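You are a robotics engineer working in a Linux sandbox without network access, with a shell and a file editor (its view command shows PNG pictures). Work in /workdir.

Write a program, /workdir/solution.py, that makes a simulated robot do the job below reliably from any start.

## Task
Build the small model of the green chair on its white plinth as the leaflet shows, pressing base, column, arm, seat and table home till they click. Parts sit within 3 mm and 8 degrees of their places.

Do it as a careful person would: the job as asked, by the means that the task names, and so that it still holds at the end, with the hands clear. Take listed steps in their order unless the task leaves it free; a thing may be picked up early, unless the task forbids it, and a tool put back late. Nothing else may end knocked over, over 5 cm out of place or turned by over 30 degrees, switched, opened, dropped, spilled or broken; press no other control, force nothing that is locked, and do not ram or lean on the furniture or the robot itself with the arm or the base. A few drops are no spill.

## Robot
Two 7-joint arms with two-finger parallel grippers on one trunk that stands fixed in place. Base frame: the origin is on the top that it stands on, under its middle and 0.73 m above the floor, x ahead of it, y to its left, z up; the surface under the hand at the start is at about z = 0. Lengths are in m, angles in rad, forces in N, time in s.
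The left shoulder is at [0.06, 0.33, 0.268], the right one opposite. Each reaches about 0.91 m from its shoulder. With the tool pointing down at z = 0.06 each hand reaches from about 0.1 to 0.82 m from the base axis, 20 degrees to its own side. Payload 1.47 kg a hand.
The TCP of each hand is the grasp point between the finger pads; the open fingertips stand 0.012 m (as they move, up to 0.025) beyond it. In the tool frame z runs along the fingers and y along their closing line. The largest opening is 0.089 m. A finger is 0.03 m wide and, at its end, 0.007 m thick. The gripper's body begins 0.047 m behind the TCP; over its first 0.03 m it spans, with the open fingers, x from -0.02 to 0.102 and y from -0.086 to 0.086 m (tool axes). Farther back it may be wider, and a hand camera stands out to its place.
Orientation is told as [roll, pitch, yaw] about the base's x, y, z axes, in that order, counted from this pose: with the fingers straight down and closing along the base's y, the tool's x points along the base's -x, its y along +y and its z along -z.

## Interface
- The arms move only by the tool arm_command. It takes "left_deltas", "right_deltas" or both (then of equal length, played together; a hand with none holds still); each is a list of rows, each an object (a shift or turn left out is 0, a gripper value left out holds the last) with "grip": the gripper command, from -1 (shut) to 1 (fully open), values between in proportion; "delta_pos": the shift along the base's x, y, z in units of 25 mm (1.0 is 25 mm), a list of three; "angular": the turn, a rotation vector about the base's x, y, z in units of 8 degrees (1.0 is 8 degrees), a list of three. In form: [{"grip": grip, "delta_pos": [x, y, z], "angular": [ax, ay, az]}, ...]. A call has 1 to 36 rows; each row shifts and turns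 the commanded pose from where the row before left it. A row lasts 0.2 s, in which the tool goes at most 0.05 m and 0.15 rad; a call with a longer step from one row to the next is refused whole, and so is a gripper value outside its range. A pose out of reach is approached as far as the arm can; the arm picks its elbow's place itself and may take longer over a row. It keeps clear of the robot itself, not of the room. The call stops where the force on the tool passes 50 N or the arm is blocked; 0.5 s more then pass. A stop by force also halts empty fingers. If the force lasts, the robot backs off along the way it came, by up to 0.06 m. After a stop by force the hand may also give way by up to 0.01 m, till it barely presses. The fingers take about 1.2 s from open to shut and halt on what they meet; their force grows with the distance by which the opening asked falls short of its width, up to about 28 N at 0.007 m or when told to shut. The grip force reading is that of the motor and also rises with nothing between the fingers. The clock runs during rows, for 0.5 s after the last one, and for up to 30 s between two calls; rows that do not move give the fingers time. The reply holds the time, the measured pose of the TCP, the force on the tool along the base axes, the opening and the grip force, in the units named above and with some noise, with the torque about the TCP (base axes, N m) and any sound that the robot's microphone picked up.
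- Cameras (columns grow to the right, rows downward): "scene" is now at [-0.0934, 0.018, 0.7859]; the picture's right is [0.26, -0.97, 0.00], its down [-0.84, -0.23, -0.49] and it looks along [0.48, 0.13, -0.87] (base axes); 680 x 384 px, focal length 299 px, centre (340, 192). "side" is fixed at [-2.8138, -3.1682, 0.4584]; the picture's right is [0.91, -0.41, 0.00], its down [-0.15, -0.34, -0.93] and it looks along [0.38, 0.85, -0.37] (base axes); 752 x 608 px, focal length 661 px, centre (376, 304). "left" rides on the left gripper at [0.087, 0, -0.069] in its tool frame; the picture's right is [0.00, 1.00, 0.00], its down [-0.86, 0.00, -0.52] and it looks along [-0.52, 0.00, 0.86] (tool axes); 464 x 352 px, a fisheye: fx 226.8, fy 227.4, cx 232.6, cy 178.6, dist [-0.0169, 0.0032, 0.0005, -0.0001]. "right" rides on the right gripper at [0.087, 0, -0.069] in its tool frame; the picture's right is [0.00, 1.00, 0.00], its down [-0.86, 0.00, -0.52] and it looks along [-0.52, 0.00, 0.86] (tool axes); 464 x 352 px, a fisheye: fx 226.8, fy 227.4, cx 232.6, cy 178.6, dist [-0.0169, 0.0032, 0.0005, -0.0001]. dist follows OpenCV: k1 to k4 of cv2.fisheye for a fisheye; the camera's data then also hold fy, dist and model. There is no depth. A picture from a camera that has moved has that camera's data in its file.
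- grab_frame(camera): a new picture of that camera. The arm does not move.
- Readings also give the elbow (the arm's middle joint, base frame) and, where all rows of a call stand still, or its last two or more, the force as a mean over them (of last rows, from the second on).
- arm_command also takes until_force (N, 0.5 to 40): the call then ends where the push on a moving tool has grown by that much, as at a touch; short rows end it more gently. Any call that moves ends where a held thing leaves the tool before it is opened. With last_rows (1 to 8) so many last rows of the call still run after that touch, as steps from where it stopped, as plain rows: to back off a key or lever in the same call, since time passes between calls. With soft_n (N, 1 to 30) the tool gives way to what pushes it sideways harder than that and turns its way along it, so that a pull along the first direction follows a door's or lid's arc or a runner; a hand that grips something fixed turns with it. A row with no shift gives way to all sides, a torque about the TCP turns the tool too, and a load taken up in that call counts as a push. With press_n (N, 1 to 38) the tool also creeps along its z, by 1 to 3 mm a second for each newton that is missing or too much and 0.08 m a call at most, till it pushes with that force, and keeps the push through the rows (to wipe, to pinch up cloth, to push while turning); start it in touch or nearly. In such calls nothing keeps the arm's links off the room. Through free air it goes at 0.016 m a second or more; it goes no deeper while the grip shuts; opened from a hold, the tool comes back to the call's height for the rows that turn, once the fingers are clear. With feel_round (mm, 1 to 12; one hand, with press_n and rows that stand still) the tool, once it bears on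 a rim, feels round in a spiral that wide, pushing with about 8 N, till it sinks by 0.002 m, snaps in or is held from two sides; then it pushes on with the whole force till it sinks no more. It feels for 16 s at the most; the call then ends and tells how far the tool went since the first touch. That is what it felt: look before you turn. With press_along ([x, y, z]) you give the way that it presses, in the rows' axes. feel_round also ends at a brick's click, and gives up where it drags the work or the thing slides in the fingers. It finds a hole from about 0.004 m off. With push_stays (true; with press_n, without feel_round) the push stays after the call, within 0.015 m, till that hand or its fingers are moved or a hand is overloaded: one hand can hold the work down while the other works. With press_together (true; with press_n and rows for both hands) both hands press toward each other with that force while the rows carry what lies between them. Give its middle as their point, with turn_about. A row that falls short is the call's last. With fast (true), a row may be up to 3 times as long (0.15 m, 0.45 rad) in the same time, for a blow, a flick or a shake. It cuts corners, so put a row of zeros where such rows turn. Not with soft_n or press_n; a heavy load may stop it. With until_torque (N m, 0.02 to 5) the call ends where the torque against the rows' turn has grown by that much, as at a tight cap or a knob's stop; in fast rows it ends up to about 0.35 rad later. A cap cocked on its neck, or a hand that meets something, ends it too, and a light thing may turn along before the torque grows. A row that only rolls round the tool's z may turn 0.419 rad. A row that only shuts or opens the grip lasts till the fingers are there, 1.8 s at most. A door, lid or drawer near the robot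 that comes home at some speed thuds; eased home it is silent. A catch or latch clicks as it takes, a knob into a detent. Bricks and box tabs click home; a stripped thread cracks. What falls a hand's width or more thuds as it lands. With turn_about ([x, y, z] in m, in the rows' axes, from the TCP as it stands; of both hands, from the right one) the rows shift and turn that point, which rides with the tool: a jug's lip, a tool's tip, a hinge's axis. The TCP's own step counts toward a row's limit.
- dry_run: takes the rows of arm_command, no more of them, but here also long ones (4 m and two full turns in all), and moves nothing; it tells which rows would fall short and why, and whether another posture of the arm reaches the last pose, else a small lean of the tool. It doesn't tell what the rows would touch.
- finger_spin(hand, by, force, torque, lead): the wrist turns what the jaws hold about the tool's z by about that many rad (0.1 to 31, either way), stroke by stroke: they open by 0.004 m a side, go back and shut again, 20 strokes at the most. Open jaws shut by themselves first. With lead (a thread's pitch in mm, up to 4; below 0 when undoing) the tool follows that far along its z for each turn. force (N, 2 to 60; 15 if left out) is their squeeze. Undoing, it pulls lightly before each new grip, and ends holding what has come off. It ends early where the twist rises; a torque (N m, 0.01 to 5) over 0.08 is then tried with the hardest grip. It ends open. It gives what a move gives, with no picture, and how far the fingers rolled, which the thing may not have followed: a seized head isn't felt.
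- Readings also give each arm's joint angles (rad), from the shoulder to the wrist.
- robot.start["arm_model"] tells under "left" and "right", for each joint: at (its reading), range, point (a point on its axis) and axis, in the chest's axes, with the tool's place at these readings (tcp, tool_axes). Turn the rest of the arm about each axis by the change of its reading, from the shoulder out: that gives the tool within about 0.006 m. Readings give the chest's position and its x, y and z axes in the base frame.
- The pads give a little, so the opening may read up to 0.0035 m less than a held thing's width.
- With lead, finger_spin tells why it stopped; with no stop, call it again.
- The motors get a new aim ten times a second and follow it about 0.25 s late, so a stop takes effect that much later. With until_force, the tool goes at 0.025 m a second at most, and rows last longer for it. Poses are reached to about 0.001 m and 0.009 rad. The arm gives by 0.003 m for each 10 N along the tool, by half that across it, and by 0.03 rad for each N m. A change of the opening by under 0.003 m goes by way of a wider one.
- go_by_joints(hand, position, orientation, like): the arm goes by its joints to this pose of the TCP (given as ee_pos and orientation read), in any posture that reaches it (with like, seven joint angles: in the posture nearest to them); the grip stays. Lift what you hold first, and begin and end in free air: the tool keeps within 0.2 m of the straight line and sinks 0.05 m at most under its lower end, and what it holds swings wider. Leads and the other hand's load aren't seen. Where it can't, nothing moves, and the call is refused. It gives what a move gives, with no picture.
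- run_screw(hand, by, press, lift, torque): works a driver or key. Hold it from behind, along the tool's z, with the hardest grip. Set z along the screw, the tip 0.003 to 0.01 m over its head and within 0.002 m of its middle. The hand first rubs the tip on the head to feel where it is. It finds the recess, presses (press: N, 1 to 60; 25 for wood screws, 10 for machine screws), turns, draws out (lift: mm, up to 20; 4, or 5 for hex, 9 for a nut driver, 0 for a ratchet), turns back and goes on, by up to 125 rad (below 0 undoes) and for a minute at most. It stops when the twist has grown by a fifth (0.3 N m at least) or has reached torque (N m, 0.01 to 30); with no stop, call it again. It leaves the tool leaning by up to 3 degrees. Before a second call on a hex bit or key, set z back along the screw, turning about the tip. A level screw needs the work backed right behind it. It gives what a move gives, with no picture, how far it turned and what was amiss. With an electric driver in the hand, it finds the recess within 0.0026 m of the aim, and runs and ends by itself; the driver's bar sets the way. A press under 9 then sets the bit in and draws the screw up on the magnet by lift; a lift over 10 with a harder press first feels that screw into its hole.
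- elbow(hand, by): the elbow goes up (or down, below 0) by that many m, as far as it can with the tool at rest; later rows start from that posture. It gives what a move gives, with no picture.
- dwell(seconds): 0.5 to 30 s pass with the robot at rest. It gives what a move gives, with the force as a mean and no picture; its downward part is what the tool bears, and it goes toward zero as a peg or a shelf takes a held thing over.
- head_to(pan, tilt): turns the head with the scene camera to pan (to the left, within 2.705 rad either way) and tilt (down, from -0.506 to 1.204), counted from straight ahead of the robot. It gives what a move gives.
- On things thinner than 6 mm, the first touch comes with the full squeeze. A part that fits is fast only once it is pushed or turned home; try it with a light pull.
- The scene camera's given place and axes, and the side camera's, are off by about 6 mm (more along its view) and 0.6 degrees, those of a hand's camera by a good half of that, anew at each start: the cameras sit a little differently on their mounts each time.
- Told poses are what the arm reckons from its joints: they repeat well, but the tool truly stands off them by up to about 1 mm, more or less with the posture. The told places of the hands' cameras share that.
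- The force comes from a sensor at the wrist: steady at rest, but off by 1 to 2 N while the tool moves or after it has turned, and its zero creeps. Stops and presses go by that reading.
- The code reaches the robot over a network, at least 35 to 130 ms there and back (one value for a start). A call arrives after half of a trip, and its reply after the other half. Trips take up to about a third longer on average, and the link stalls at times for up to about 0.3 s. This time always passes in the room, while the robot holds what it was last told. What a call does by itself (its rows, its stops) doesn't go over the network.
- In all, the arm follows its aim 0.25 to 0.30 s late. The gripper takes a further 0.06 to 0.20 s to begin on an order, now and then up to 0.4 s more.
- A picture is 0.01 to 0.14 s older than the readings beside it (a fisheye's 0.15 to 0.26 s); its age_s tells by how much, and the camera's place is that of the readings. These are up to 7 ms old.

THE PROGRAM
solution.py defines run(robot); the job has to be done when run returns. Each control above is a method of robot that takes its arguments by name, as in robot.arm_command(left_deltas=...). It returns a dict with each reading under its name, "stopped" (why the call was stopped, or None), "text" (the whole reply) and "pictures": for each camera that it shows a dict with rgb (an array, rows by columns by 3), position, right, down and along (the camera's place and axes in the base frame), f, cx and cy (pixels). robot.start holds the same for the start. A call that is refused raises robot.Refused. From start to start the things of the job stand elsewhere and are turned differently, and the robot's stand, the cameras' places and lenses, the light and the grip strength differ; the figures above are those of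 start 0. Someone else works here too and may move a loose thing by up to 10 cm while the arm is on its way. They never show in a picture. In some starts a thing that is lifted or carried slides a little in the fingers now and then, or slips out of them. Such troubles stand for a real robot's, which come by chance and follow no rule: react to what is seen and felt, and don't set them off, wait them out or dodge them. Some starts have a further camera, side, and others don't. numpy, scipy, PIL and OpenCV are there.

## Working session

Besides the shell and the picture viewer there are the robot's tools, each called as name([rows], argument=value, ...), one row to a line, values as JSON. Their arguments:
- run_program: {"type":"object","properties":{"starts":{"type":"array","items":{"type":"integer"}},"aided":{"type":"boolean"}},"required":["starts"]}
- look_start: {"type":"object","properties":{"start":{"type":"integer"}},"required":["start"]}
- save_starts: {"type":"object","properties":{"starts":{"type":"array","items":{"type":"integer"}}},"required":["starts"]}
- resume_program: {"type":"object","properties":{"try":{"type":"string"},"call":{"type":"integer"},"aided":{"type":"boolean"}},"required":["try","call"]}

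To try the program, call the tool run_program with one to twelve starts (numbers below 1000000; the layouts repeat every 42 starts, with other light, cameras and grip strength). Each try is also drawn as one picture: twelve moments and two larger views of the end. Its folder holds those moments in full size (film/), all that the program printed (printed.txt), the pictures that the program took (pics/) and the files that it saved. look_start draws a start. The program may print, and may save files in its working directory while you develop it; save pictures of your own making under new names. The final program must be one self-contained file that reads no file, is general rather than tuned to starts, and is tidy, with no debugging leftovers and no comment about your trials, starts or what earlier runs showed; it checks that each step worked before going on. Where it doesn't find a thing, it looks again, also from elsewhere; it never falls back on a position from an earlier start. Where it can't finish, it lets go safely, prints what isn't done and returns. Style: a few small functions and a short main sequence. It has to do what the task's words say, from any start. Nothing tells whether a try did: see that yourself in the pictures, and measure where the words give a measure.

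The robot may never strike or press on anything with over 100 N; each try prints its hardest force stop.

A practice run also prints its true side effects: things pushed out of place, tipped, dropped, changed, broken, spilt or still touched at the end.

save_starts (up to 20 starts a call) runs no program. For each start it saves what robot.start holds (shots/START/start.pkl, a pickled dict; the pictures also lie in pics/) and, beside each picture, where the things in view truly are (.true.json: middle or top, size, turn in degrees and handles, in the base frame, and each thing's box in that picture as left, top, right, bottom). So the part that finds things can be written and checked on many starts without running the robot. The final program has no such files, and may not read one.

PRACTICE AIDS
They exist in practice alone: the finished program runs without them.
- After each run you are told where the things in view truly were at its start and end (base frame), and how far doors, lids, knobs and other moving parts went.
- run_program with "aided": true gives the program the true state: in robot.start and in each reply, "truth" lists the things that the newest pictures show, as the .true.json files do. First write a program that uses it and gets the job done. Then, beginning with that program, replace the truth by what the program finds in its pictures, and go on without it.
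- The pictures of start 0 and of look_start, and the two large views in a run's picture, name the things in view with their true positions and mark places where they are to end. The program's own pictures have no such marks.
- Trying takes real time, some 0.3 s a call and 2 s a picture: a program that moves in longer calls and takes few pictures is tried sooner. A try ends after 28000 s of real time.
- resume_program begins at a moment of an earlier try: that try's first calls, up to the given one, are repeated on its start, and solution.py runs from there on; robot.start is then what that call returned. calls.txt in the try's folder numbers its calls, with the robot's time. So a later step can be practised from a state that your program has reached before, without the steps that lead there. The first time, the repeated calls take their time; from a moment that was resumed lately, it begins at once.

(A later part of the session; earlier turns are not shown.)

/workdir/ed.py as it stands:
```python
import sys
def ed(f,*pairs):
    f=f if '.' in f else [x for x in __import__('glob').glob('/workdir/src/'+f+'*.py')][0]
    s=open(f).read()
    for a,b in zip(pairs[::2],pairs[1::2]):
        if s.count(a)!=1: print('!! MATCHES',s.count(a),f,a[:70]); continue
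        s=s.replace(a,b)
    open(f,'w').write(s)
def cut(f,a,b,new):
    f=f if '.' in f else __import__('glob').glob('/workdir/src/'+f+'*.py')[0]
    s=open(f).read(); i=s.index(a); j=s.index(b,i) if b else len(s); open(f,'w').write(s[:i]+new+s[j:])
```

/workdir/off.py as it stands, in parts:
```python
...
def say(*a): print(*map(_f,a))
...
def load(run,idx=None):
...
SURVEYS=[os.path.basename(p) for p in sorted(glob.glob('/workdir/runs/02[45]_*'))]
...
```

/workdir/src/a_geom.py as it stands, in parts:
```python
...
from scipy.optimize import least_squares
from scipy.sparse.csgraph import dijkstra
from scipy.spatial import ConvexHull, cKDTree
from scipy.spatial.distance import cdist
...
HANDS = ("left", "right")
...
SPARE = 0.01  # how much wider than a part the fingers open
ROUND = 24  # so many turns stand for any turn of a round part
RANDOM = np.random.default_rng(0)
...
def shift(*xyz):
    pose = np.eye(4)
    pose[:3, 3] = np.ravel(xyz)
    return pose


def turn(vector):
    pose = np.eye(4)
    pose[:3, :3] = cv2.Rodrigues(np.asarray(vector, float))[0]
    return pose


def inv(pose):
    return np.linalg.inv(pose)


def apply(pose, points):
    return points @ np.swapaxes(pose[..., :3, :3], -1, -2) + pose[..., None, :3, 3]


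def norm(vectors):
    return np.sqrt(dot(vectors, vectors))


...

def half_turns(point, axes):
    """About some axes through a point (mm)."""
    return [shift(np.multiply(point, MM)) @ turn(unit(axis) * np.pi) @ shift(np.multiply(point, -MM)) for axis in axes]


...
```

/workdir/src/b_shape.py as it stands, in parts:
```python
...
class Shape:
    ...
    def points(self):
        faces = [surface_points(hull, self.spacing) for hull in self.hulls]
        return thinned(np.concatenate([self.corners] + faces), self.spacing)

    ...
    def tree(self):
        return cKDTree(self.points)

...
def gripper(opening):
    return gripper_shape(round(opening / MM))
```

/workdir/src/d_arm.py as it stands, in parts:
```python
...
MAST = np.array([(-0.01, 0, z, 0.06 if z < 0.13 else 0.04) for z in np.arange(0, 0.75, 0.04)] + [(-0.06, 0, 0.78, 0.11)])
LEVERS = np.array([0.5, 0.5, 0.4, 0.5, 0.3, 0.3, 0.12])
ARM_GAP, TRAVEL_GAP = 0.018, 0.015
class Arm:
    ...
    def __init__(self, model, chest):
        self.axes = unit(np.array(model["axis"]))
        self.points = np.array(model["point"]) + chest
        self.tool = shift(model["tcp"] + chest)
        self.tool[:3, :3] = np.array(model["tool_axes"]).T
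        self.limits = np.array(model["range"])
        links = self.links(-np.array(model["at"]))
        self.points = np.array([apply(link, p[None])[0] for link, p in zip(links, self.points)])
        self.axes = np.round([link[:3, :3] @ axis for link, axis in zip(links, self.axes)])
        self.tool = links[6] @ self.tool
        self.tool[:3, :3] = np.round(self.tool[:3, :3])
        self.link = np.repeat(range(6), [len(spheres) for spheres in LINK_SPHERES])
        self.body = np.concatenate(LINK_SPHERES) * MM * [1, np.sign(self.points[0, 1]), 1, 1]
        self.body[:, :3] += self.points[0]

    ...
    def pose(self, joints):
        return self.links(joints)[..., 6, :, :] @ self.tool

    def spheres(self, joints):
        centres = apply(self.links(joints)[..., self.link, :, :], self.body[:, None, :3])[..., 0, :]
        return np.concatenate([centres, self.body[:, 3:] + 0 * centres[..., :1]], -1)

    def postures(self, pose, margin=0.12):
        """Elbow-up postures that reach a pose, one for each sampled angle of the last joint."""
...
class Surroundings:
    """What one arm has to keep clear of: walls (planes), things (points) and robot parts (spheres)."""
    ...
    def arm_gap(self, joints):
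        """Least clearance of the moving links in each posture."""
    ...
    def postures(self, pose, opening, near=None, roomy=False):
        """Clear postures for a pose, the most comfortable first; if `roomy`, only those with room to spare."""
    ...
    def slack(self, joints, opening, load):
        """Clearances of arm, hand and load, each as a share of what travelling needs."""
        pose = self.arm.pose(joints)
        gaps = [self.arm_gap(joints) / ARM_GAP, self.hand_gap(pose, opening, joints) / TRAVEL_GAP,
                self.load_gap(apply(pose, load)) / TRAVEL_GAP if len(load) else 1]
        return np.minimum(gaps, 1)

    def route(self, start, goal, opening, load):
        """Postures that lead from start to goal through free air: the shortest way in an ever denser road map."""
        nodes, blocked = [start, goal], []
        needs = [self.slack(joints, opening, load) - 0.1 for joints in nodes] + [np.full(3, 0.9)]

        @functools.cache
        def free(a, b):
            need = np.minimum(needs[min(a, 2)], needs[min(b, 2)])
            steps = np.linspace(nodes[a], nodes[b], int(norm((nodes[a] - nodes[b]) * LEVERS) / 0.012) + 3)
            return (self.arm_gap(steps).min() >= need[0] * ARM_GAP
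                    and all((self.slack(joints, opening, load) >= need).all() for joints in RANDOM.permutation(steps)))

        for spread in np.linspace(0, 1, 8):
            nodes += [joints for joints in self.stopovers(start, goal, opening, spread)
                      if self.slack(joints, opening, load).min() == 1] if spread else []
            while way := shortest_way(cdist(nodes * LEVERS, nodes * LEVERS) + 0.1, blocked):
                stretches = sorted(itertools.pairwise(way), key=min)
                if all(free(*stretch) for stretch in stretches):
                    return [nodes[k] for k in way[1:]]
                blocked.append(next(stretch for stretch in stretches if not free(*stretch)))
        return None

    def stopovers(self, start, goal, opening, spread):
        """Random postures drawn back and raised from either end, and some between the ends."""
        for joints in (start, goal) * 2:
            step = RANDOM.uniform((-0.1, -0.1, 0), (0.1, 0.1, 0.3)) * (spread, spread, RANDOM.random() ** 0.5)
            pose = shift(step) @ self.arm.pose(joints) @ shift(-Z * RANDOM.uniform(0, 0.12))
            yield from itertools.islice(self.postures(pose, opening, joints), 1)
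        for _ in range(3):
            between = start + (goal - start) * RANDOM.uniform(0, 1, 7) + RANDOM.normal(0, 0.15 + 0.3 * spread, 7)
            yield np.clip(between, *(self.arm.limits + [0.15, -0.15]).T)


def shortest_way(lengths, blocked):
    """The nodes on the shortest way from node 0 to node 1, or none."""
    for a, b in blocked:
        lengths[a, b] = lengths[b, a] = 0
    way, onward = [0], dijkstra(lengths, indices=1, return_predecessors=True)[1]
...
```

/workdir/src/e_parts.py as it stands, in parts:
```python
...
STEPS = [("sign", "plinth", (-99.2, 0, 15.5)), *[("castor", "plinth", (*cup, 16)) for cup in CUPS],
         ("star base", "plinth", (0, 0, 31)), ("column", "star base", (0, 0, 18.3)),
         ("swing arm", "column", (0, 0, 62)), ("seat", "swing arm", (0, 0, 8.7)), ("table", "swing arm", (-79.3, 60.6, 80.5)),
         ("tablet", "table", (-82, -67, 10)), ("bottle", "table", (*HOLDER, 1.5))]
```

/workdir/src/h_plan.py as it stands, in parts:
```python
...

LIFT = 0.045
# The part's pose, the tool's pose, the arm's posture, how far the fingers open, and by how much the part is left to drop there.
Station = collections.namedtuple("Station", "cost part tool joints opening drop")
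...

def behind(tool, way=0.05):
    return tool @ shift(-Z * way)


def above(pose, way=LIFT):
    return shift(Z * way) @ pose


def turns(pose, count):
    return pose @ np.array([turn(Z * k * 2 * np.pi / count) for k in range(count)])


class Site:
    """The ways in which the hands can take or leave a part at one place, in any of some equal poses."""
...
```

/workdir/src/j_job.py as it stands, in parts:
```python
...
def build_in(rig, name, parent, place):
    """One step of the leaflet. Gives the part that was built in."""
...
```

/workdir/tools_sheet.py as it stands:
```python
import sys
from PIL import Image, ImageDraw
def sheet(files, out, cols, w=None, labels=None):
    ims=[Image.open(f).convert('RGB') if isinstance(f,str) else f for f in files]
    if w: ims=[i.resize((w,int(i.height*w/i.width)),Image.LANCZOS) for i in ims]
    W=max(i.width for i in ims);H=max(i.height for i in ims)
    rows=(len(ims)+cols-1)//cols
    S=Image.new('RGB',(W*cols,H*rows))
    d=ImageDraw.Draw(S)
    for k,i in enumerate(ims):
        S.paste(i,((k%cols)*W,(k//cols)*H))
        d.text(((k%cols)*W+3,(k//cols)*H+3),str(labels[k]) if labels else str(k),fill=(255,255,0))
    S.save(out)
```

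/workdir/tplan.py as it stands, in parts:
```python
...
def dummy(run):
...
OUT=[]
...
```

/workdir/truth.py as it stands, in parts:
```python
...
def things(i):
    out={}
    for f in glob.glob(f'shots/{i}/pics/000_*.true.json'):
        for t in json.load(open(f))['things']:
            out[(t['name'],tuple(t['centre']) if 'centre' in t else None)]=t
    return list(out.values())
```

```bash
cd /workdir; cat > tmp/dry.py <<'E'
import sys; sys.path.insert(0,'/workdir')
from off import *
import re
D=pickle.load(open('runs/039_start9/dry.pkl','rb'))
rig,_=load('024_start9' if os.path.exists('runs/024_start9') else SURVEYS[0],[])
print(D[0]['r']['text'][:600]); print(D[0]['r'].keys())
res=collections.defaultdict(list)
for d in D:
    t=d['r']['text']; m=re.search(r'\(row (\d+): ([^;]*);',t)
    if not m: res[d['hand'],tuple(d['base'][1:2]),'none'].append(0); continue
    k=int(m.group(1)); why=m.group(2)
    if k==1: res[d['hand'],tuple(d['base'][1:2]),'row1 '+why].append(0); continue
    T=shift(-d['d']*.004*(k-1))@d['T0']; g=gripper(d['w'])
    sp=np.r_[MAST,*[rig.arms[h].spheres(d['q'][h])[rig.arms[h].link<1] for h in HANDS]]
    dist=g.tree.query(apply(inv(T),sp[:,:3])); gaps=dist[0]-sp[:,3]; i=gaps.argmin()
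    res[d['hand'],tuple(d['base'][1:2]),why].append((round(gaps[i]*1e3),np.round(g.points[dist[1][i]]*1e3).astype(int).tolist(),round(sp[i,2]*1e3)))
for k,v in res.items(): print(k,len(v),sorted(v,reverse=True)[:14] if v[0] else '')
E
python tmp/dry.py
```

```text
left hand would fall short: row 31, 32, 33, 34, 35, 36 (row 31: the arm would meet the robot's body; short by 0.006 m and 0.0 rad; no clear posture reaches the last pose from here)
dict_keys(['stopped', 'text', 'left hand would fall short'])
('left', (np.float64(0.33),), "the arm would meet the robot's body") 39 [(69, [101, 18, -64], 158), (31, [-15, 22, 23], 58), (30, [15, -14, 23], -12), (28, [15, -14, 23], 58), (26, [-15, 22, 23], -12), (24, [-9, -58, -40], 108), (23, [33, 51, -45], 108), (23, [15, 22, 23], -12), (23, [-9, -65, -44], 108), (23, [-15, 14, 23], -12), (23, [-15, -14, 23], -12), (22, [-15, 14, 23], -12), (21, [-15, -22, 23], 58), (21, [-33, 51, -45], 108)]
('left', (np.float64(0.33),), "row1 the arm would meet the robot's body") 1 
('left', (np.float64(-0.33),), "the arm would meet the robot's body") 18 [(32, [9, -65, -44], 108), (31, [15, -22, 23], 58), (30, [-15, -14, 23], 58), (25, [-3, -57, -40], 108), (17, [112, -9, -85], 108), (16, [88, 18, -64], 108), (16, [9, 65, -44], 108), (16, [-33, -51, -45], 108), (14, [112, 18, -85], 108), (14, [112, -9, -85], 158), (14, [-9, 58, -40], 108), (13, [33, 51, -45], 108), (13, [-33, 51, -45], 108), (12, [101, 18, -64], 158)]
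('left', (np.float64(-0.33),), "row1 the arm would meet the robot's body") 5 
('left', (np.float64(-0.33),), 'row1 the arm would meet the other arm') 8 
('left', (np.float64(-0.33),), 'the arm would meet the other arm') 8 [(66, [112, -18, -85], 120), (52, [-31, -31, -160], 158), (46, [-62, 16, -124], 158), (36, [102, 18, -92], 108), (30, [101, -18, -64], 108), (28, [-62, 20, -78], 108), (19, [-33, 51, -110], 158), (7, [-33, -51, -45], 108)]
('left', (np.float64(-0.33),), 'joint 7 at its end (1 is at the shoulder)') 1 [(29, [112, 18, -85], 120)]
('left', (np.float64(0.0),), "the arm would meet the robot's body") 28 [(6, [92, -18, -100], 120), (-2, [-15, -22, 23], 40), (-6, [-33, 51, -110], 120), (-7, [33, -51, -45], 80), (-8, [-33, 51, -110], 120), (-10, [-33, -51, -45], 80), (-11, [0, -46, -132], 120), (-16, [9, -58, -44], 120), (-18, [-9, 65, -44], 120), (-19, [9, -65, -44], 80), (-19, [-62, -20, -124], 120), (-22, [9, -65, -59], 80), (-22, [-18, -51, -110], 120), (-25, [-33, -51, -45], 80)]
('left', (np.float64(0.0),), "row1 the arm would meet the robot's body") 7 
('left', (np.float64(0.0),), 'row1 the arm would meet the other arm') 2 
('left', (np.float64(0.0),), 'row1 joint 7 at its end (1 is at the shoulder)') 1 
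('left', (np.float64(0.0),), 'row1 joint 2, 7 at its end (1 is at the shoulder)') 1 
('left', (np.float64(0.0),), 'the arm would meet the other arm') 1 [(32, [9, -58, -40], 80)]
('right', (np.float64(0.33),), "the arm would meet the robot's body") 20 [(31, [-9, -65, -44], 58), (30, [9, -58, -40], 108), (29, [-9, -58, -40], 108), (26, [-33, 51, -110], 158), (23, [15, -14, 23], -12), (21, [-9, 58, -40], 108), (20, [-15, 14, 23], -12), (19, [29, -51, -68], 108), (16, [109, -9, -80], 108), (15, [110, -18, -82], 158), (14, [112, -18, -85], 108), (14, [9, -65, -44], 108), (11, [112, 18, -85], 158), (11, [112, 5, -85], 158)]
('right', (np.float64(0.33),), 'row1 the arm would meet the other arm') 5 
('right', (np.float64(0.33),), "row1 the arm would meet the robot's body") 5 
('right', (np.float64(0.33),), 'the arm would meet the other arm') 9 [(73, [9, -65, -59], 80), (68, [-62, 20, -124], 158), (63, [33, -51, -110], 158), (58, [33, 51, -110], 108), (55, [-62, 20, -124], 108), (33, [-62, 20, -124], 158), (29, [-25, 51, -83], 108), (27, [101, 18, -64], 58), (21, [-62, 16, -124], 158)]
('right', (np.float64(0.33),), 'row1 joint 7 at its end (1 is at the shoulder)') 1 
('right', (np.float64(-0.33),), "the arm would meet the robot's body") 38 [(39, [112, -18, -85], 158), (33, [-15, 22, 23], 58), (33, [-15, 22, 23], -12), (31, [-3, 57, -40], 108), (30, [-15, -14, 23], -12), (29, [-15, 28, 11], 58), (29, [-15, 22, 23], -12), (29, [-33, 51, -45], 108), (28, [33, 51, -45], 58), (25, [15, -15, 23], -12), (25, [-15, 14, 23], 58), (25, [-15, -15, 23], -12), (22, [15, 22, 23], 58), (22, [15, 14, 23], 58)]
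('right', (np.float64(-0.33),), "row1 the arm would meet the robot's body") 2 
('right', (np.float64(0.0),), "the arm would meet the robot's body") 24 [(0, [15, 28, 11], 40), (-2, [-15, -20, 11], 40), (-3, [-9, 65, -44], 120), (-4, [-9, -65, -44], 120), (-5, [-15, 28, 11], 40), (-6, [9, 58, -40], 120), (-8, [-9, -65, -44], 120), (-9, [-5, -43, -142], 120), (-14, [9, -58, -40], 80), (-17, [7, 65, -44], 80), (-17, [-33, 51, -45], 120), (-20, [9, 58, -40], 80), (-22, [-9, 65, -44], 80), (-22, [-9, -58, -40], 80)]
('right', (np.float64(0.0),), "row1 the arm would meet the robot's body") 9 
('right', (np.float64(0.0),), 'row1 the arm would meet the other arm') 1 
('right', (np.float64(0.0),), 'row1 joint 2, 7 at its end (1 is at the shoulder)') 1 
('right', (np.float64(0.0),), 'the arm would meet the other arm') 3 [(90, [-62, 20, -78], 120), (48, [-15, 14, 23], 40), (39, [33, 51, -45], 120)]
('right', (np.float64(0.0),), 'row1 joint 4, 7 at its end (1 is at the shoulder)') 1 
('right', (np.float64(0.0),), 'row1 joint 7 at its end (1 is at the shoulder)') 1 
```

```bash
cd /workdir; ls runs | tr '\n' ' '; ls tmp/*.found; export OMP_NUM_THREADS=1; S=$(ls runs | grep -E '^02[45]_'); A=$(echo "$S" | awk 'NR%2'); B=$(echo "$S" | awk 'NR%2==0'); (timeout 560 python tplan.py $A > tmp/pa.txt 2>&1 &) ; timeout 560 python tplan.py $B > tmp/pb.txt 2>&1; sleep 3; cat tmp/pa.txt tmp/pb.txt | cut -c1-900
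```

```text
002_start1 005_start0 006_start0 007_start0 008_start0 009_start0 010_start0 011_start0 012_start0 013_start0 014_start0 015_start0 016_start0 017_start0 018_start0 019_start0 020_start0 021_start0 022_start0 023_start0 024_start10 024_start24 024_start5 024_start9 025_start13 025_start15 025_start21 025_start23 025_start25 025_start30 025_start36 025_start39 025_start48 025_start75 026_start0 027_start0 028_start0 029_start0 030_start0 031_start0 032_start0 033_start0 034_start0 035_start0 036_start0 037_start0 038_start0 039_start9 tmp/024_start10.found
tmp/024_start24.found
tmp/024_start5.found
tmp/024_start9.found
tmp/025_start13.found
tmp/025_start15.found
tmp/025_start21.found
tmp/025_start23.found
tmp/025_start25.found
tmp/025_start30.found
tmp/025_start36.found
tmp/025_start39.found
tmp/025_start48.found
tmp/025_start75.found
024_start10 64s 193 swings: swing arm* 0.8r 11°/13° t87 4s | [no route left] | castor~ 4.8r 0°/4° t89 16s | (1 inhand) | castor 3.1r 50°/40° t0 2s | (2 inhand) | (1 inhand) | (1 inhand) | (1 inhand) | (2 inhand) | swing arm 3.2l 28°/61° t0 3s | [no route right] | [FAILED there is no way to the bottle] | [no route right] | [FAILED there is no way to the bottle] | [no route right] | [FAILED there is no way to the bottle] | STOP there is no way to the bottle
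024_start5 49s 184 swings: table* 2.6r 15°/12° t4 2s | [no route right] | (2 inhand) | (1 inhand) | (1 inhand) | (1 inhand) | [no route left] | [no route left] | [no route left] | (1 inhand) | swing arm~ 1.6r 15°/15° t0 5s | [no route left]
025_start13 56s 191 swings: seat* 2.5r 40°/44° t26 1s | castor~ 7.0l 20°/20° t89 10s | (1 inhand) | castor 4.0l 50°/40° t0 1s | (1 inhand) | castor 2.7r 0°/0° t0 2s | (1 inhand) | [no route left]
025_start21 57s 197 swings: seat* 2.9l 47°/34° t15 1s | castor* 1.6l 15°/4° t89 2s | (1 inhand) | castor~ 4.8l 4°/4° t89 12s | (1 inhand) | castor 3.7l 51°/40° t0 1s | (1 inhand) | (1 inhand) | (1 inhand) | [no route left] | [no route right]
025_start25 65s 192 swings: seat* 1.6r 24°/34° t15 1s | bottle* 2.3r 38°/30° t0 11s | (2 inhand) | (1 inhand) | (2 inhand) | (2 inhand) | (2 inhand) | swing arm~ 1.6l 3°/1° t0 23s | [no route right] | [no route right]
025_start36 32s 157 swings: castor 3.2r 50°/40° t0 1s | (1 inhand) | (2 inhand) | (1 inhand) | swing arm~ 4.9l 17°/23° t87 3s | bottle* NONE 0s | [FAILED no hand can grasp the bottle] | bottle* NONE 1s | [FAILED no hand can grasp the bottle] | bottle* NONE 0s | [FAILED no hand can grasp the bottle] | STOP no hand can grasp the bottle
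024_start24 46s 177 swings: seat* 1.8r 38°/36° t15 3s | (1 inhand) | [no route left] | (1 inhand) | (1 inhand) | (1 inhand) | [no route right] | [no route right] | [no route right] | [no route right] | [no route right] | [no route right] | (1 inhand) | [no route left] | (2 inhand) | [no route left] | swing arm~ 4.9l 44°/45° t0 2s | [no route right] | [FAILED there is no way to the tablet]
024_start9 74s 292 swings: (2 inhand) | (1 inhand) | (1 inhand) | (1 inhand) | [no route right] | table~ NONE 2s | tablet* 1.9r 0°/0° t0 0s | (2 inhand) | table~ NONE 2s | bottle* 3.3l 5°/0° t0 1s | (1 inhand) | table~ NONE 2s | tablet* 0.0r 0°/0° t0 0s | [no route left] | table~ NONE 2s | tablet* 0.0r 0°/0° t0 0s | table~ NONE 2s | tablet* 0.0r 0°/0° t0 0s | table~ NONE 2s | tablet* 0.0r 0°/0° t0 0s | table~ NONE 2s | tablet* 0.0r 0°/0° t0 0s | table~ NONE 2s | tablet* 0.0r 0°/0° t0 0s | (2 inhand) | table~ NONE 2s | tablet* 0.0r 0°/0° t0 0s | (2 inhand) | [no route right] | table~ NONE 2s | tablet* 0.0r 0°/0° t0 0s | STOP the table does not sit in its place
025_start15 19s 30 swings: seat* 1.8l 46°/34° t15 1s | [no route right] | [no route right] | castor* NONE 3s | [FAILED no hand can grasp the castor] | castor* NONE 3s | [FAILED no hand can grasp the castor] | castor* NONE 3s | [FAILED no hand can grasp the castor] | STOP no hand can grasp the castor
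025_start23 76s 202 swings: seat* 2.0l 34°/34° t15 2s | [no route right] | [no route right] | [no route right] | [no route right] | castor~ NONE 0s | column* 1.0l 10°/10° t0 13s | (1 inhand) | (1 inhand) | (2 inhand) | (1 inhand) | [no route left] | [no route left] | [no route left] | [no route left] | (2 inhand) | [no route left] | [no route left] | swing arm~ 4.9r 15°/13° t87 3s | [no route left] | [no route left] | [no route left] | [no route left] | [no route left] | [no route right]
025_start30 73s 235 swings: seat* 1.3l 23°/34° t15 1s | castor~ 4.5r 15°/11° t89 9s | castor 3.3r 51°/40° t0 3s | castor 2.4l 30°/30° t0 8s | [no route right] | [no route right] | [no route right] | (2 inhand) | swing arm~ 3.8l 13°/14° t0 1s | [no route left] | [no route left] | [no route left] | [no route left] | [no route left] | [no route left] | [no route left] | (2 inhand) | [no route left] | [no route right] | [FAILED there is no way to carry the bottle] | [no route right] | [FAILED there is no way to carry the bottle] | [no route right] | [FAILED there is no way to carry the bottle] | STOP there is no way to carry the bottle
025_start39 47s 201 swings: [no route left] | (2 inhand) | (1 inhand) | (1 inhand) | [no route right] | [no route right] | (1 inhand) | [no route left] | [no route left] | (2 inhand) | swing arm~ 2.5l 28°/29° t0 4s | table 2.9r 31°/45° t0 0s | [no route right] | [FAILED there is no way to the bottle] | [no route right] | [FAILED there is no way to the bottle] | [no route left] | [no route left] | [no route left] | [no route right] | [FAILED there is no way to the bottle] | STOP there is no way to the bottle
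025_start75 57s 209 swings: castor* 1.6r 18°/11° t89 0s | [no route left] | castor* 3.3l 0°/0° t0 6s | (1 inhand) | castor~ 3.8r 4°/4° t89 11s | (1 inhand) | castor 3.2l 51°/40° t0 4s | (1 inhand) | [no route left] | (2 inhand) | [no route left] | (1 inhand) | (2 inhand) | (1 inhand) | [no route right] | bottle* 0.6r 3°/0° t0 4s | (1 inhand) | [no route left] | [no route left] | (2 inhand)
```

```bash
cd /workdir; cat > tmp/nr.py <<'E'
import sys; sys.path.insert(0,'/workdir')
from tplan import *
_r=Surroundings.route; CASES=[]
def route(s,a,b,w,load):
    t=time.time(); r=_r(s,a,b,w,load)
    CASES.append((s.arm.points[0,1]>0,s.walls,s.points,s.spheres,a,b,w,load,r is not None,time.time()-t)) if r is None or len(r)>1 else 0
    if r is None: say('NOROUTE %.1fs'%(time.time()-t),s.arm.pose(a),s.slack(a,w,load),'->',s.arm.pose(b),s.slack(b,w,load),'\n      ',a,b)
    return r
Surroundings.route=route
for run in sys.argv[2:]:
    rig=dummy(run); OUT.clear()
    try:
        for s in STEPS: build_in(rig,*s)
    except Failed as e: print('STOP',e)
pickle.dump(CASES,open(sys.argv[1],'wb'))
E
export OMP_NUM_THREADS=1; python tmp/nr.py tmp/c1.pkl 024_start10 025_start39 > tmp/pa.txt & python tmp/nr.py tmp/c2.pkl 024_start24 025_start30 > tmp/pb.txt; wait; cat tmp/pa.txt tmp/pb.txt | sed 's/, / /g' | head -70
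```

```text
NOROUTE 0.7s <[419.8 300.1 527.9] [-177.3 0.0 -31.3]> [1.0 1.0 1.0] -> <[453.1 -216.4 150.1] [51.5 123.3 22.0]> [1.0 1.0 1.0] 
       [-0.275 -0.518 0.219 1.739 0.13 1.559 -0.044] [1.122 0.586 0.002 1.652 -1.126 0.83 -2.033]
NOROUTE 1.5s <[419.8 -359.9 527.9] [-177.3 0.0 -31.3]> [1.0 1.0 1.0] -> <[164.1 51.9 89.7] [141.5 101.1 -11.2]> [1.0 0.631 1.0] 
       [-0.231 -0.499 0.071 1.74 0.089 1.554 -0.148] [0.526 0.129 0.781 2.339 -0.112 0.878 0.148]
NOROUTE 0.6s <[419.8 -359.9 527.9] [-177.3 0.0 -31.3]> [1.0 1.0 1.0] -> <[160.3 40.6 90.6] [-177.0 29.4 -0.7]> [1.0 0.82 1.0] 
       [-0.231 -0.499 0.071 1.74 0.089 1.554 -0.148] [-0.374 0.431 1.665 2.51 -0.649 0.775 2.121]
NOROUTE 0.6s <[419.8 -359.9 527.9] [-177.3 0.0 -31.3]> [1.0 1.0 1.0] -> <[160.3 40.6 90.6] [-177.0 29.4 -0.7]> [1.0 0.82 1.0] 
       [-0.231 -0.499 0.071 1.74 0.089 1.554 -0.148] [-0.374 0.431 1.665 2.51 -0.649 0.775 2.121]
STOP there is no way to the bottle
NOROUTE 0.1s <[466.0 203.9 161.3] [115.5 67.4 -15.1]> [1.0 1.0 1.0] -> <[494.7 217.1 173.4] [126.2 53.4 -20.2]> [1.0 1.0 1.0] 
       [-0.81 -0.152 0.775 2.517 1.227 0.981 0.157] [1.022 0.112 -1.124 2.27 0.995 1.161 0.113]
NOROUTE 0.4s <[419.9 300.1 528.0] [-177.3 0.0 -31.3]> [1.0 1.0 1.0] -> <[318.1 77.5 218.0] [-66.4 115.2 -14.7]> [1.0 1.0 1.0] 
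       [-0.275 -0.518 0.219 1.74 0.13 1.559 -0.044] [0.481 -0.564 0.665 2.694 -0.667 0.835 -0.559]
NOROUTE 0.1s <[524.8 104.4 308.3] [149.2 -59.0 -30.6]> [1.0 1.0 1.0] -> <[498.4 198.7 212.7] [117.8 106.9 -82.9]> [1.0 1.0 1.0] 
       [0.207 0.51 0.166 1.129 0.212 1.887 -0.358] [0.14 0.532 -0.223 1.529 0.668 1.9 1.318]
NOROUTE 0.1s <[261.7 371.2 220.3] [-155.8 -43.6 18.1]> [1.0 1.0 1.0] -> <[419.9 -359.9 528.0] [177.3 0.0 31.3]> [1.0 1.0 1.0] 
       [1.16 1.117 0.064 0.409 0.302 1.512 0.637] [-0.137 -0.497 0.017 1.741 0.049 1.551 -0.113]
NOROUTE 0.2s <[261.7 371.2 220.3] [-155.8 -43.6 18.1]> [1.0 1.0 1.0] -> <[419.9 -359.9 528.0] [177.3 0.0 31.3]> [1.0 1.0 1.0] 
       [1.16 1.117 0.064 0.409 0.302 1.512 0.637] [-0.137 -0.497 0.017 1.741 0.049 1.551 -0.113]
NOROUTE 0.2s <[261.7 371.2 220.3] [-155.8 -43.6 18.1]> [1.0 1.0 1.0] -> <[419.9 -359.9 528.0] [177.3 0.0 31.3]> [1.0 1.0 1.0] 
       [1.16 1.117 0.064 0.409 0.302 1.512 0.637] [-0.137 -0.497 0.017 1.741 0.049 1.551 -0.113]
NOROUTE 0.1s <[261.7 371.2 220.3] [-155.8 -43.6 18.1]> [1.0 1.0 1.0] -> <[419.9 -359.9 528.0] [177.3 0.0 31.3]> [1.0 1.0 1.0] 
       [1.16 1.117 0.064 0.409 0.302 1.512 0.637] [-0.137 -0.497 0.017 1.741 0.049 1.551 -0.113]
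NOROUTE 0.4s <[169.3 23.0 111.2] [-86.5 126.1 72.1]> [1.0 1.0 1.0] -> <[152.3 185.2 80.4] [139.8 -7.8 -49.2]> [1.0 1.0 1.0] 
       [0.778 -0.239 0.215 2.842 1.697 0.747 1.457] [1.212 1.022 -0.042 1.016 0.449 1.874 1.248]
NOROUTE 0.9s <[419.9 -359.9 528.0] [177.3 0.0 31.3]> [1.0 1.0 1.0] -> <[136.5 136.0 89.5] [-151.4 84.9 13.5]> [0.8 0.594 1.0] 
       [-0.137 -0.497 0.017 1.741 0.049 1.551 -0.113] [0.387 0.263 0.976 2.353 -0.199 0.504 2.522]
NOROUTE 0.7s <[419.9 -359.9 528.0] [177.3 0.0 31.3]> [1.0 1.0 1.0] -> <[135.2 145.0 90.8] [-176.0 20.9 15.0]> [1.0 0.15 1.0] 
       [-0.137 -0.497 0.017 1.741 0.049 1.551 -0.113] [1.453 0.227 -0.098 2.197 0.297 0.719 1.37]
NOROUTE 1.0s <[419.9 -359.9 528.0] [177.3 0.0 31.3]> [1.0 1.0 1.0] -> <[135.2 145.0 90.8] [-20.1 -169.1 -3.2]> [1.0 0.305 1.0] 
       [-0.137 -0.497 0.017 1.741 0.049 1.551 -0.113] [1.49 0.228 -0.135 2.196 0.309 0.721 -1.78]
STOP there is no way to the bottle
NOROUTE 0.5s <[420.1 300.1 528.0] [177.3 0.0 31.3]> [1.0 1.0 1.0] -> <[324.5 97.8 155.1] [-76.0 100.4 -5.3]> [1.0 1.0 1.0] 
       [-0.275 -0.518 0.218 1.74 0.13 1.559 -0.044] [0.027 -0.306 1.176 2.601 -0.791 1.013 -0.131]
NOROUTE 1.2s <[420.1 -359.9 528.0] [177.3 0.0 31.3]> [1.0 1.0 1.0] -> <[324.7 64.4 147.7] [61.3 110.3 14.3]> [1.0 1.0 1.0] 
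       [-0.23 -0.499 0.071 1.74 0.089 1.555 -0.148] [0.772 0.275 0.622 2.19 -1.195 1.283 -0.017]
NOROUTE 1.1s <[420.1 -359.9 528.0] [177.3 0.0 31.3]> [1.0 1.0 1.0] -> <[317.0 76.5 168.4] [67.9 113.5 13.7]> [1.0 1.0 1.0] 
       [-0.23 -0.499 0.071 1.74 0.089 1.555 -0.148] [1.165 0.185 0.188 2.147 -0.987 1.168 -0.131]
NOROUTE 0.8s <[420.1 -359.9 528.0] [177.3 0.0 31.3]> [1.0 1.0 1.0] -> <[344.7 63.7 154.1] [25.1 129.3 -11.4]> [1.0 1.0 1.0] 
       [-0.23 -0.499 0.071 1.74 0.089 1.555 -0.148] [1.475 0.234 -0.211 2.134 -0.931 1.102 -0.908]
NOROUTE 0.9s <[420.1 -359.9 528.0] [177.3 0.0 31.3]> [1.0 1.0 1.0] -> <[331.7 38.1 145.6] [51.1 116.9 20.4]> [1.0 1.0 1.0] 
       [-0.23 -0.499 0.071 1.74 0.089 1.555 -0.148] [1.077 0.068 0.204 2.415 -1.29 0.981 -0.079]
NOROUTE 0.8s <[420.1 -359.9 528.0] [177.3 0.0 31.3]> [1.0 1.0 1.0] -> <[352.9 91.2 145.6] [-3.9 132.7 -43.6]> [1.0 1.0 1.0] 
       [-0.23 -0.499 0.071 1.74 0.089 1.555 -0.148] [1.359 0.513 -0.059 1.764 -0.818 1.419 -1.527]
NOROUTE 1.4s <[420.1 -359.9 528.0] [177.3 0.0 31.3]> [1.0 1.0 1.0] -> <[316.0 22.3 167.4] [43.5 127.9 25.9]> [1.0 1.0 1.0] 
       [-0.23 -0.499 0.071 1.74 0.089 1.555 -0.148] [0.994 -0.173 0.184 2.583 -1.272 0.703 -0.288]
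NOROUTE 0.3s <[420.1 300.1 528.0] [177.3 0.0 31.3]> [1.0 1.0 1.0] -> <[317.2 233.2 251.0] [63.5 123.2 -25.8]> [1.0 1.0 1.0] 
       [-0.275 -0.518 0.218 1.74 0.13 1.559 -0.044] [-0.327 -1.248 0.15 3.001 0.927 1.222 1.667]
NOROUTE 0.2s <[301.6 252.8 274.0] [64.5 126.1 -24.1]> [1.0 0.812 1.0] -> <[420.1 300.1 528.0] [177.3 0.0 31.3]> [1.0 0.788 1.0] 
       [-0.519 -1.291 0.146 2.914 0.856 1.438 1.641] [-0.275 -0.518 0.218 1.74 0.13 1.559 -0.044]
NOROUTE 1.6s <[420.1 -359.9 528.0] [177.3 0.0 31.3]> [1.0 1.0 1.0] -> <[271.9 -67.8 106.5] [126.2 128.3 0.0]> [1.0 0.392 1.0] 
       [-0.23 -0.499 0.071 1.74 0.089 1.555 -0.148] [0.914 -0.242 -0.024 2.682 -0.009 0.701 -0.689]
NOROUTE 0.8s <[420.0 -359.9 528.1] [177.3 0.0 31.3]> [1.0 1.0 1.0] -> <[279.2 220.6 155.1] [-34.0 131.8 14.0]> [1.0 1.0 1.0] 
       [-0.137 -0.498 0.017 1.741 0.049 1.551 -0.113] [1.024 0.29 0.297 2.08 -1.353 0.616 -1.257]
NOROUTE 0.8s <[253.6 466.9 207.1] [79.7 96.5 2.3]> [1.0 1.0 1.0] -> <[233.3 201.1 233.1] [-33.2 132.6 13.4]> [1.0 1.0 1.0] 
       [-1.403 -0.587 -0.03 2.813 0.78 1.53 0.044] [1.372 -0.961 0.074 2.881 -0.659 1.525 -1.108]
NOROUTE 0.1s <[348.3 329.2 336.6] [137.1 -28.4 -62.7]> [1.0 1.0 1.0] -> <[79.7 238.4 378.0] [-22.4 131.4 9.7]> [1.0 0.356 1.0] 
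       [1.796 -0.471 -1.692 1.722 0.036 2.204 -0.096] [1.859 -0.924 0.341 2.407 -0.369 2.2 -0.951]
NOROUTE 0.1s <[248.8 297.6 294.8] [127.3 127.3 0.0]> [1.0 1.0 1.0] -> <[420.0 -359.9 528.1] [177.3 0.0 31.3]> [1.0 1.0 1.0] 
       [1.3 0.778 -0.053 0.722 0.037 1.642 -0.305] [-0.137 -0.498 0.017 1.741 0.049 1.551 -0.113]
NOROUTE 0.1s <[248.8 297.6 294.8] [127.3 127.3 0.0]> [1.0 1.0 1.0] -> <[420.0 -359.9 528.1] [177.3 0.0 31.3]> [1.0 1.0 1.0] 
       [1.3 0.778 -0.053 0.722 0.037 1.642 -0.305] [-0.137 -0.498 0.017 1.741 0.049 1.551 -0.113]
NOROUTE 0.1s <[359.9 174.8 85.6] [-57.9 -161.5 -8.3]> [1.0 0.334 1.0] -> <[226.8 356.5 278.5] [-122.1 -122.0 -10.7]> [1.0 1.0 1.0] 
       [1.076 0.518 -0.101 1.785 0.297 0.802 -1.667] [1.269 0.8 0.111 0.784 -0.041 1.391 -0.227]
NOROUTE 0.3s <[359.9 174.8 85.6] [-57.9 -161.5 -8.3]> [1.0 0.335 1.0] -> <[226.8 356.5 278.5] [-122.1 -122.0 -10.7]> [1.0 1.0 1.0] 
       [1.076 0.518 -0.101 1.784 0.297 0.802 -1.667] [1.269 0.8 0.111 0.784 -0.041 1.391 -0.227]
```

```bash
cd /workdir; cp -r src tmp/src_ctx5; python - <<'E'
from ed import *
cut('d','    def route(self',None,'''    def route(self, start, goal, opening, load):
        """Postures that lead from start to goal through free air. Ways branch out from either end till two meet."""
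        slack = functools.cache(lambda *joints: self.slack(np.array(joints), opening, load))

        def free(a, b):
            need = np.minimum(slack(*a), slack(*b)) - 0.1
            steps = np.linspace(a, b, int(norm((a - b) * LEVERS) / 0.012) + 3)
            return (self.arm_gap(steps).min() >= need[0] * ARM_GAP
                    and all((slack(*joints) >= need).all() for joints in RANDOM.permutation(steps)))

        ways, others, way = [], [[goal]], [start]
        for _ in range(600):
            if len(way) == 1 or (slack(*way[-1]) >= slack(*way[-2])).all() and free(*way[-2:]):
                other = min(others, key=lambda other: norm((other[-1] - way[-1]) * LEVERS))
                if free(way[-1], other[-1]):
                    return shortened(way + other[::-1] if way[0] is start else other + way[::-1], free)
                ways.append(way)
            if len(ways) > len(others) or RANDOM.random() < 0.3:
                ways, others = others, ways
            way = ways[RANDOM.integers(len(ways))]
            way = way + [self.stopover(way[-1], others[-1][-1])]
        return None

    def stopover(self, joints, toward):
        """A random posture, either with the hand drawn back and raised, or on the way toward another."""
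        size = RANDOM.random()
        step = RANDOM.uniform((-0.1, -0.1, 0), (0.1, 0.1, 0.35)) * size
        if RANDOM.random() < 0.5 and len(found := self.arm.postures(shift(step) @ behind(self.arm.pose(joints), 0.1 * size))):
            return found[norm((found - joints) * LEVERS).argmin()]
        return np.clip(joints + ((toward - joints) * RANDOM.random(7) + RANDOM.normal(0, 0.3, 7)) * size, *self.arm.range.T)


def shortened(way, free):
    """The stops after the first on a way, without those that can be skipped."""
    far = next((k for k in range(len(way) - 1, 1, -1) if free(way[0], way[k])), 1)
    return [way[far]] + shortened(way[far:], free) if len(way) > 1 else []
''')
ed('d','''        self.limits = np.array(model["range"])
''','''        self.limits = np.array(model["range"])
        self.range = np.clip(self.limits + [0.12, -0.12], USUAL[:, :1], USUAL[:, 1:])
''','''LEVERS =''','''# The angles within which each joint is kept, and about how far it moves the hand for each radian.
USUAL = np.array([(-1.9, 1.9), (-9, 9), (-1.9, 1.9), (-9, 9), (-9, 9), (0.15, 9), (-9, 9)])
LEVERS =''')
ed('h','''def behind(tool, way=0.05):
    return tool @ shift(-Z * way)


def above(pose, way=LIFT):
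    return shift(Z * way) @ pose


def turns(pose, count):
    return pose @ np.array([turn(Z * k * 2 * np.pi / count) for k in range(count)])


''','','LIFT = 0.045\n','')
ed('a','def half_turns(','''def behind(tool, way=0.05):
    return tool @ shift(-Z * way)


def above(pose, way=LIFT):
    return shift(Z * way) @ pose


def turns(pose, count):
    return pose @ np.array([turn(Z * k * 2 * np.pi / count) for k in range(count)])


def half_turns(''','ROUND = 24','LIFT = 0.045\nROUND = 24','from scipy.sparse.csgraph import dijkstra\n','')
E
cat > tmp/rt.py <<'E'
import sys; sys.path.insert(0,'/workdir')
from off import *
rig,_=load(SURVEYS[0],[]); R=[]
for left,walls,pts,sp,a,b,w,load_,ok,t in pickle.load(open(sys.argv[1],'rb')):
    s=Surroundings(rig.arms['left' if left else 'right'],walls,pts.T.astype(float),sp); t0=time.time(); r=s.route(a,b,w,load_)
    R.append((ok,r is not None,len(r or []),time.time()-t0,t))
R=np.array(R,float); print('old ok',R[R[:,0]==1].mean(0),len(R)); print([(int(r[2]),round(r[3],1)) for r in R[R[:,0]==0].tolist()])
print(rig.arms['left'].limits)
E
export OMP_NUM_THREADS=1; python tmp/rt.py tmp/c1.pkl & python tmp/rt.py tmp/c2.pkl; wait
```

```text
old ok [1.   1.   2.24 0.25 0.22] 96
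[(0, 1.9), (0, 2.5), (0, 2.0), (0, 2.0), (0, 2.2), (0, 2.7), (0, 3.2), (4, 1.0), (3, 0.3), (2, 0.3), (2, 1.2), (4, 0.8), (0, 1.5), (2, 0.1), (2, 0.5), (4, 0.5), (4, 0.3)]
[[-3.05  3.05]
 [-2.02  2.06]
 [-3.05  3.05]
 [-0.05  3.16]
 [-3.05  3.05]
 [-1.66  3.11]
 [-3.05  3.05]]
old ok [1.   1.   2.26 0.2  0.2 ] 115
[(3, 0.4), (3, 2.4), (3, 2.8), (3, 1.4), (0, 1.1), (0, 2.3), (2, 0.2), (3, 0.3), (2, 0.4), (2, 1.0), (3, 0.2), (0, 3.5), (0, 3.4), (0, 2.9), (0, 3.1)]
[[-3.05  3.05]
 [-2.02  2.06]
 [-3.05  3.05]
 [-0.05  3.16]
 [-3.05  3.05]
 [-1.66  3.11]
 [-3.05  3.05]]
```

```bash
cd /workdir; cat > tmp/rt2.py <<'E'
import sys; sys.path.insert(0,'/workdir')
from off import *
rig,_=load(SURVEYS[0],[])
for f,idx in (('tmp/c1.pkl',[0,1,2,3,4,5,6,12]),('tmp/c2.pkl',[4,5,11,13])):
  C=[c for c in pickle.load(open(f,'rb')) if not c[-2]]
  for i in idx:
    left,walls,pts,sp,a,b,w,load_,ok,t=C[i]
    s=Surroundings(rig.arms['left' if left else 'right'],walls,pts.T.astype(float),sp)
    o=[]
    for q in (a,b):
        n=m=0
        for _ in range(60):
            p=s.stopover(q,a+b-q); 
            if (s.slack(p,w,load_)>=s.slack(q,w,load_)).all():
                n+=1; m+=all((s.slack(x,w,load_)>=s.slack(q,w,load_)-.1).all() for x in np.linspace(q,p,15))
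        o.append((n,m))
    say(f,i,left,s.arm.pose(a),s.arm.pose(b),o,len(load_),'other wrist',sp[-1,:3])
E
python tmp/rt2.py | sed 's/, / /g'
```

```text
tmp/c1.pkl 0 True <[419.8 300.1 527.9] [-177.3 0.0 -31.3]> <[453.1 -216.4 150.1] [51.5 123.3 22.0]> [(40 39) (18 7)] 0 other wrist [0.573 -0.228 0.233]
tmp/c1.pkl 1 False <[419.8 -359.9 527.9] [-177.3 0.0 -31.3]> <[164.1 51.9 89.7] [141.5 101.1 -11.2]> [(54 54) (24 1)] 0 other wrist [0.364 0.3 0.68]
tmp/c1.pkl 2 False <[419.8 -359.9 527.9] [-177.3 0.0 -31.3]> <[160.3 40.6 90.6] [-177.0 29.4 -0.7]> [(51 51) (15 4)] 0 other wrist [0.364 0.3 0.68]
tmp/c1.pkl 3 False <[419.8 -359.9 527.9] [-177.3 0.0 -31.3]> <[160.3 40.6 90.6] [-177.0 29.4 -0.7]> [(54 53) (19 5)] 0 other wrist [0.364 0.3 0.68]
tmp/c1.pkl 4 True <[465.9 203.9 161.1] [115.5 67.4 -15.1]> <[494.4 217.1 173.2] [126.2 53.4 -20.2]> [(5 4) (4 4)] 0 other wrist [0.489 0.104 0.265]
tmp/c1.pkl 5 True <[419.8 300.1 527.8] [-177.3 0.0 -31.3]> <[318.1 77.6 217.9] [-66.4 115.2 -14.7]> [(22 22) (6 5)] 0 other wrist [0.409 0.166 0.337]
tmp/c1.pkl 6 True <[524.6 104.5 308.1] [149.2 -59.0 -30.6]> <[498.2 198.7 212.6] [117.8 106.9 -82.9]> [(13 11) (7 6)] 0 other wrist [0.409 0.166 0.337]
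tmp/c1.pkl 12 False <[419.7 -359.8 527.9] [177.3 0.0 31.3]> <[136.5 136.1 89.3] [-151.4 84.9 13.5]> [(55 55) (21 1)] 0 other wrist [0.364 0.3 0.681]
tmp/c2.pkl 4 False <[419.7 -359.8 527.9] [177.3 0.0 31.3]> <[331.4 38.1 145.7] [51.1 116.9 20.4]> [(45 45) (9 4)] 0 other wrist [0.45 0.0 0.252]
tmp/c2.pkl 5 False <[419.7 -359.8 527.9] [177.3 0.0 31.3]> <[352.6 91.2 145.6] [-3.9 132.7 -43.6]> [(48 48) (8 2)] 0 other wrist [0.45 0.0 0.252]
tmp/c2.pkl 11 True <[253.4 466.9 206.9] [79.7 96.5 2.3]> <[233.1 201.1 232.8] [-33.2 132.6 13.4]> [(35 35) (15 12)] 0 other wrist [0.415 0.257 0.292]
tmp/c2.pkl 13 False <[248.5 297.4 294.6] [127.3 127.3 0.0]> <[419.6 -359.8 527.8] [177.3 0.0 31.3]> [(33 4) (53 53)] 0 other wrist [0.365 0.3 0.681]
```

```bash
cd /workdir; cat show.py; cat truth.py; python - <<'E'
from truth import things
import numpy as np
for i in range(42):
    T=things(i)
    T=T.values() if isinstance(T,dict) else T
    for t in T:
        if t['name'].endswith('table') and t.get('tilt',0)>0.5: print(i,np.round(np.array(t['centre'])*1e3),t.get('tilt'),t.get('yaw',t.get('turn')))
E
```

```text
# usage: python show.py RUN:part[:n] ...  -> tmp/a.png, two best survey views with overlay
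from tplan import *
ims=[]
for a in sys.argv[1:]:
    run,name,*n=a.split(':'); rig=dummy(run); _,V=load(run,range(24)); ps=[t for t in rig.things if t.name.startswith(name) and (name!='table' or t.name=='table')]
    if os.path.exists(f'runs/{run}/state0.pkl'):
        for v in V: v.camera=rig.cameras[v.s['hand']]
    p=ps[int(n[0])] if n else ps[0]; m=p.middle(); say(a,p.pose,'tilt',np.arccos(p.pose[2,2])/DEG)
    vs=sorted(V,key=lambda v:norm(v.eye-m)/(v.shows(p.points())+.01))[:2]
    for v in vs: ims.append(overlay(v,p,p.pose,270,zoom=1.2+.04/p.shape.radius).rotate(180))
sheet(ims,'tmp/a.png',6)
import json,glob
def things(i):
    out={}
    for f in glob.glob(f'shots/{i}/pics/000_*.true.json'):
        for t in json.load(open(f))['things']:
            out[(t['name'],tuple(t['centre']) if 'centre' in t else None)]=t
    return list(out.values())
2 [ 133. -106.   19.] 11 -8.0
4 [ 228. -196.   22.] 13 -10.0
5 [317.  43.  22.] 8 -170.0
6 [ 142. -159.   18.] 10 -3.0
9 [167. 171.  20.] 11 -91.0
13 [ 158. -143.   19.] 7 -62.0
14 [ 207. -205.   17.] 14 -174.0
31 [207.   1.  17.] 15 179.0
33 [ 210. -237.   22.] 14 -92.0
34 [ 199. -140.   17.] 9 -16.0
36 [ 208. -218.   19.] 11 -95.0
37 [ 180. -114.   10.] 1 -43.0
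39 [ 248. -206.   22.] 14 -15.0
```

```bash
cd /workdir; python show.py 024_start9:table 025_start48:table 025_start36:bottle; python why.py 024_start9:table 025_start48:table
```

```text
024_start9:table <[220.9, 224.3, 27.6] [1.0, -13.7, -1.0]> tilt 13.76
025_start48:table <[93.0, -102.1, 0.1] [-7.5, -7.5, 86.7]> tilt 9.647
025_start36:bottle <[276.1, -8.8, 9.1] [22.4, 86.7, -22.9]> tilt 88.8
024_start9:table left bench 15 (0), ik 150 (0), arm 11 (17), own 29 (-5)
024_start9:table right bench 15 (0), robot 190 (-5)
025_start48:table left bench 89 (0), robot 158 (0), ik 2 (0), arm 7 (7)
025_start48:table right bench 89 (0), robot 8 (0), ik 129 (0), arm 30 (14)
```

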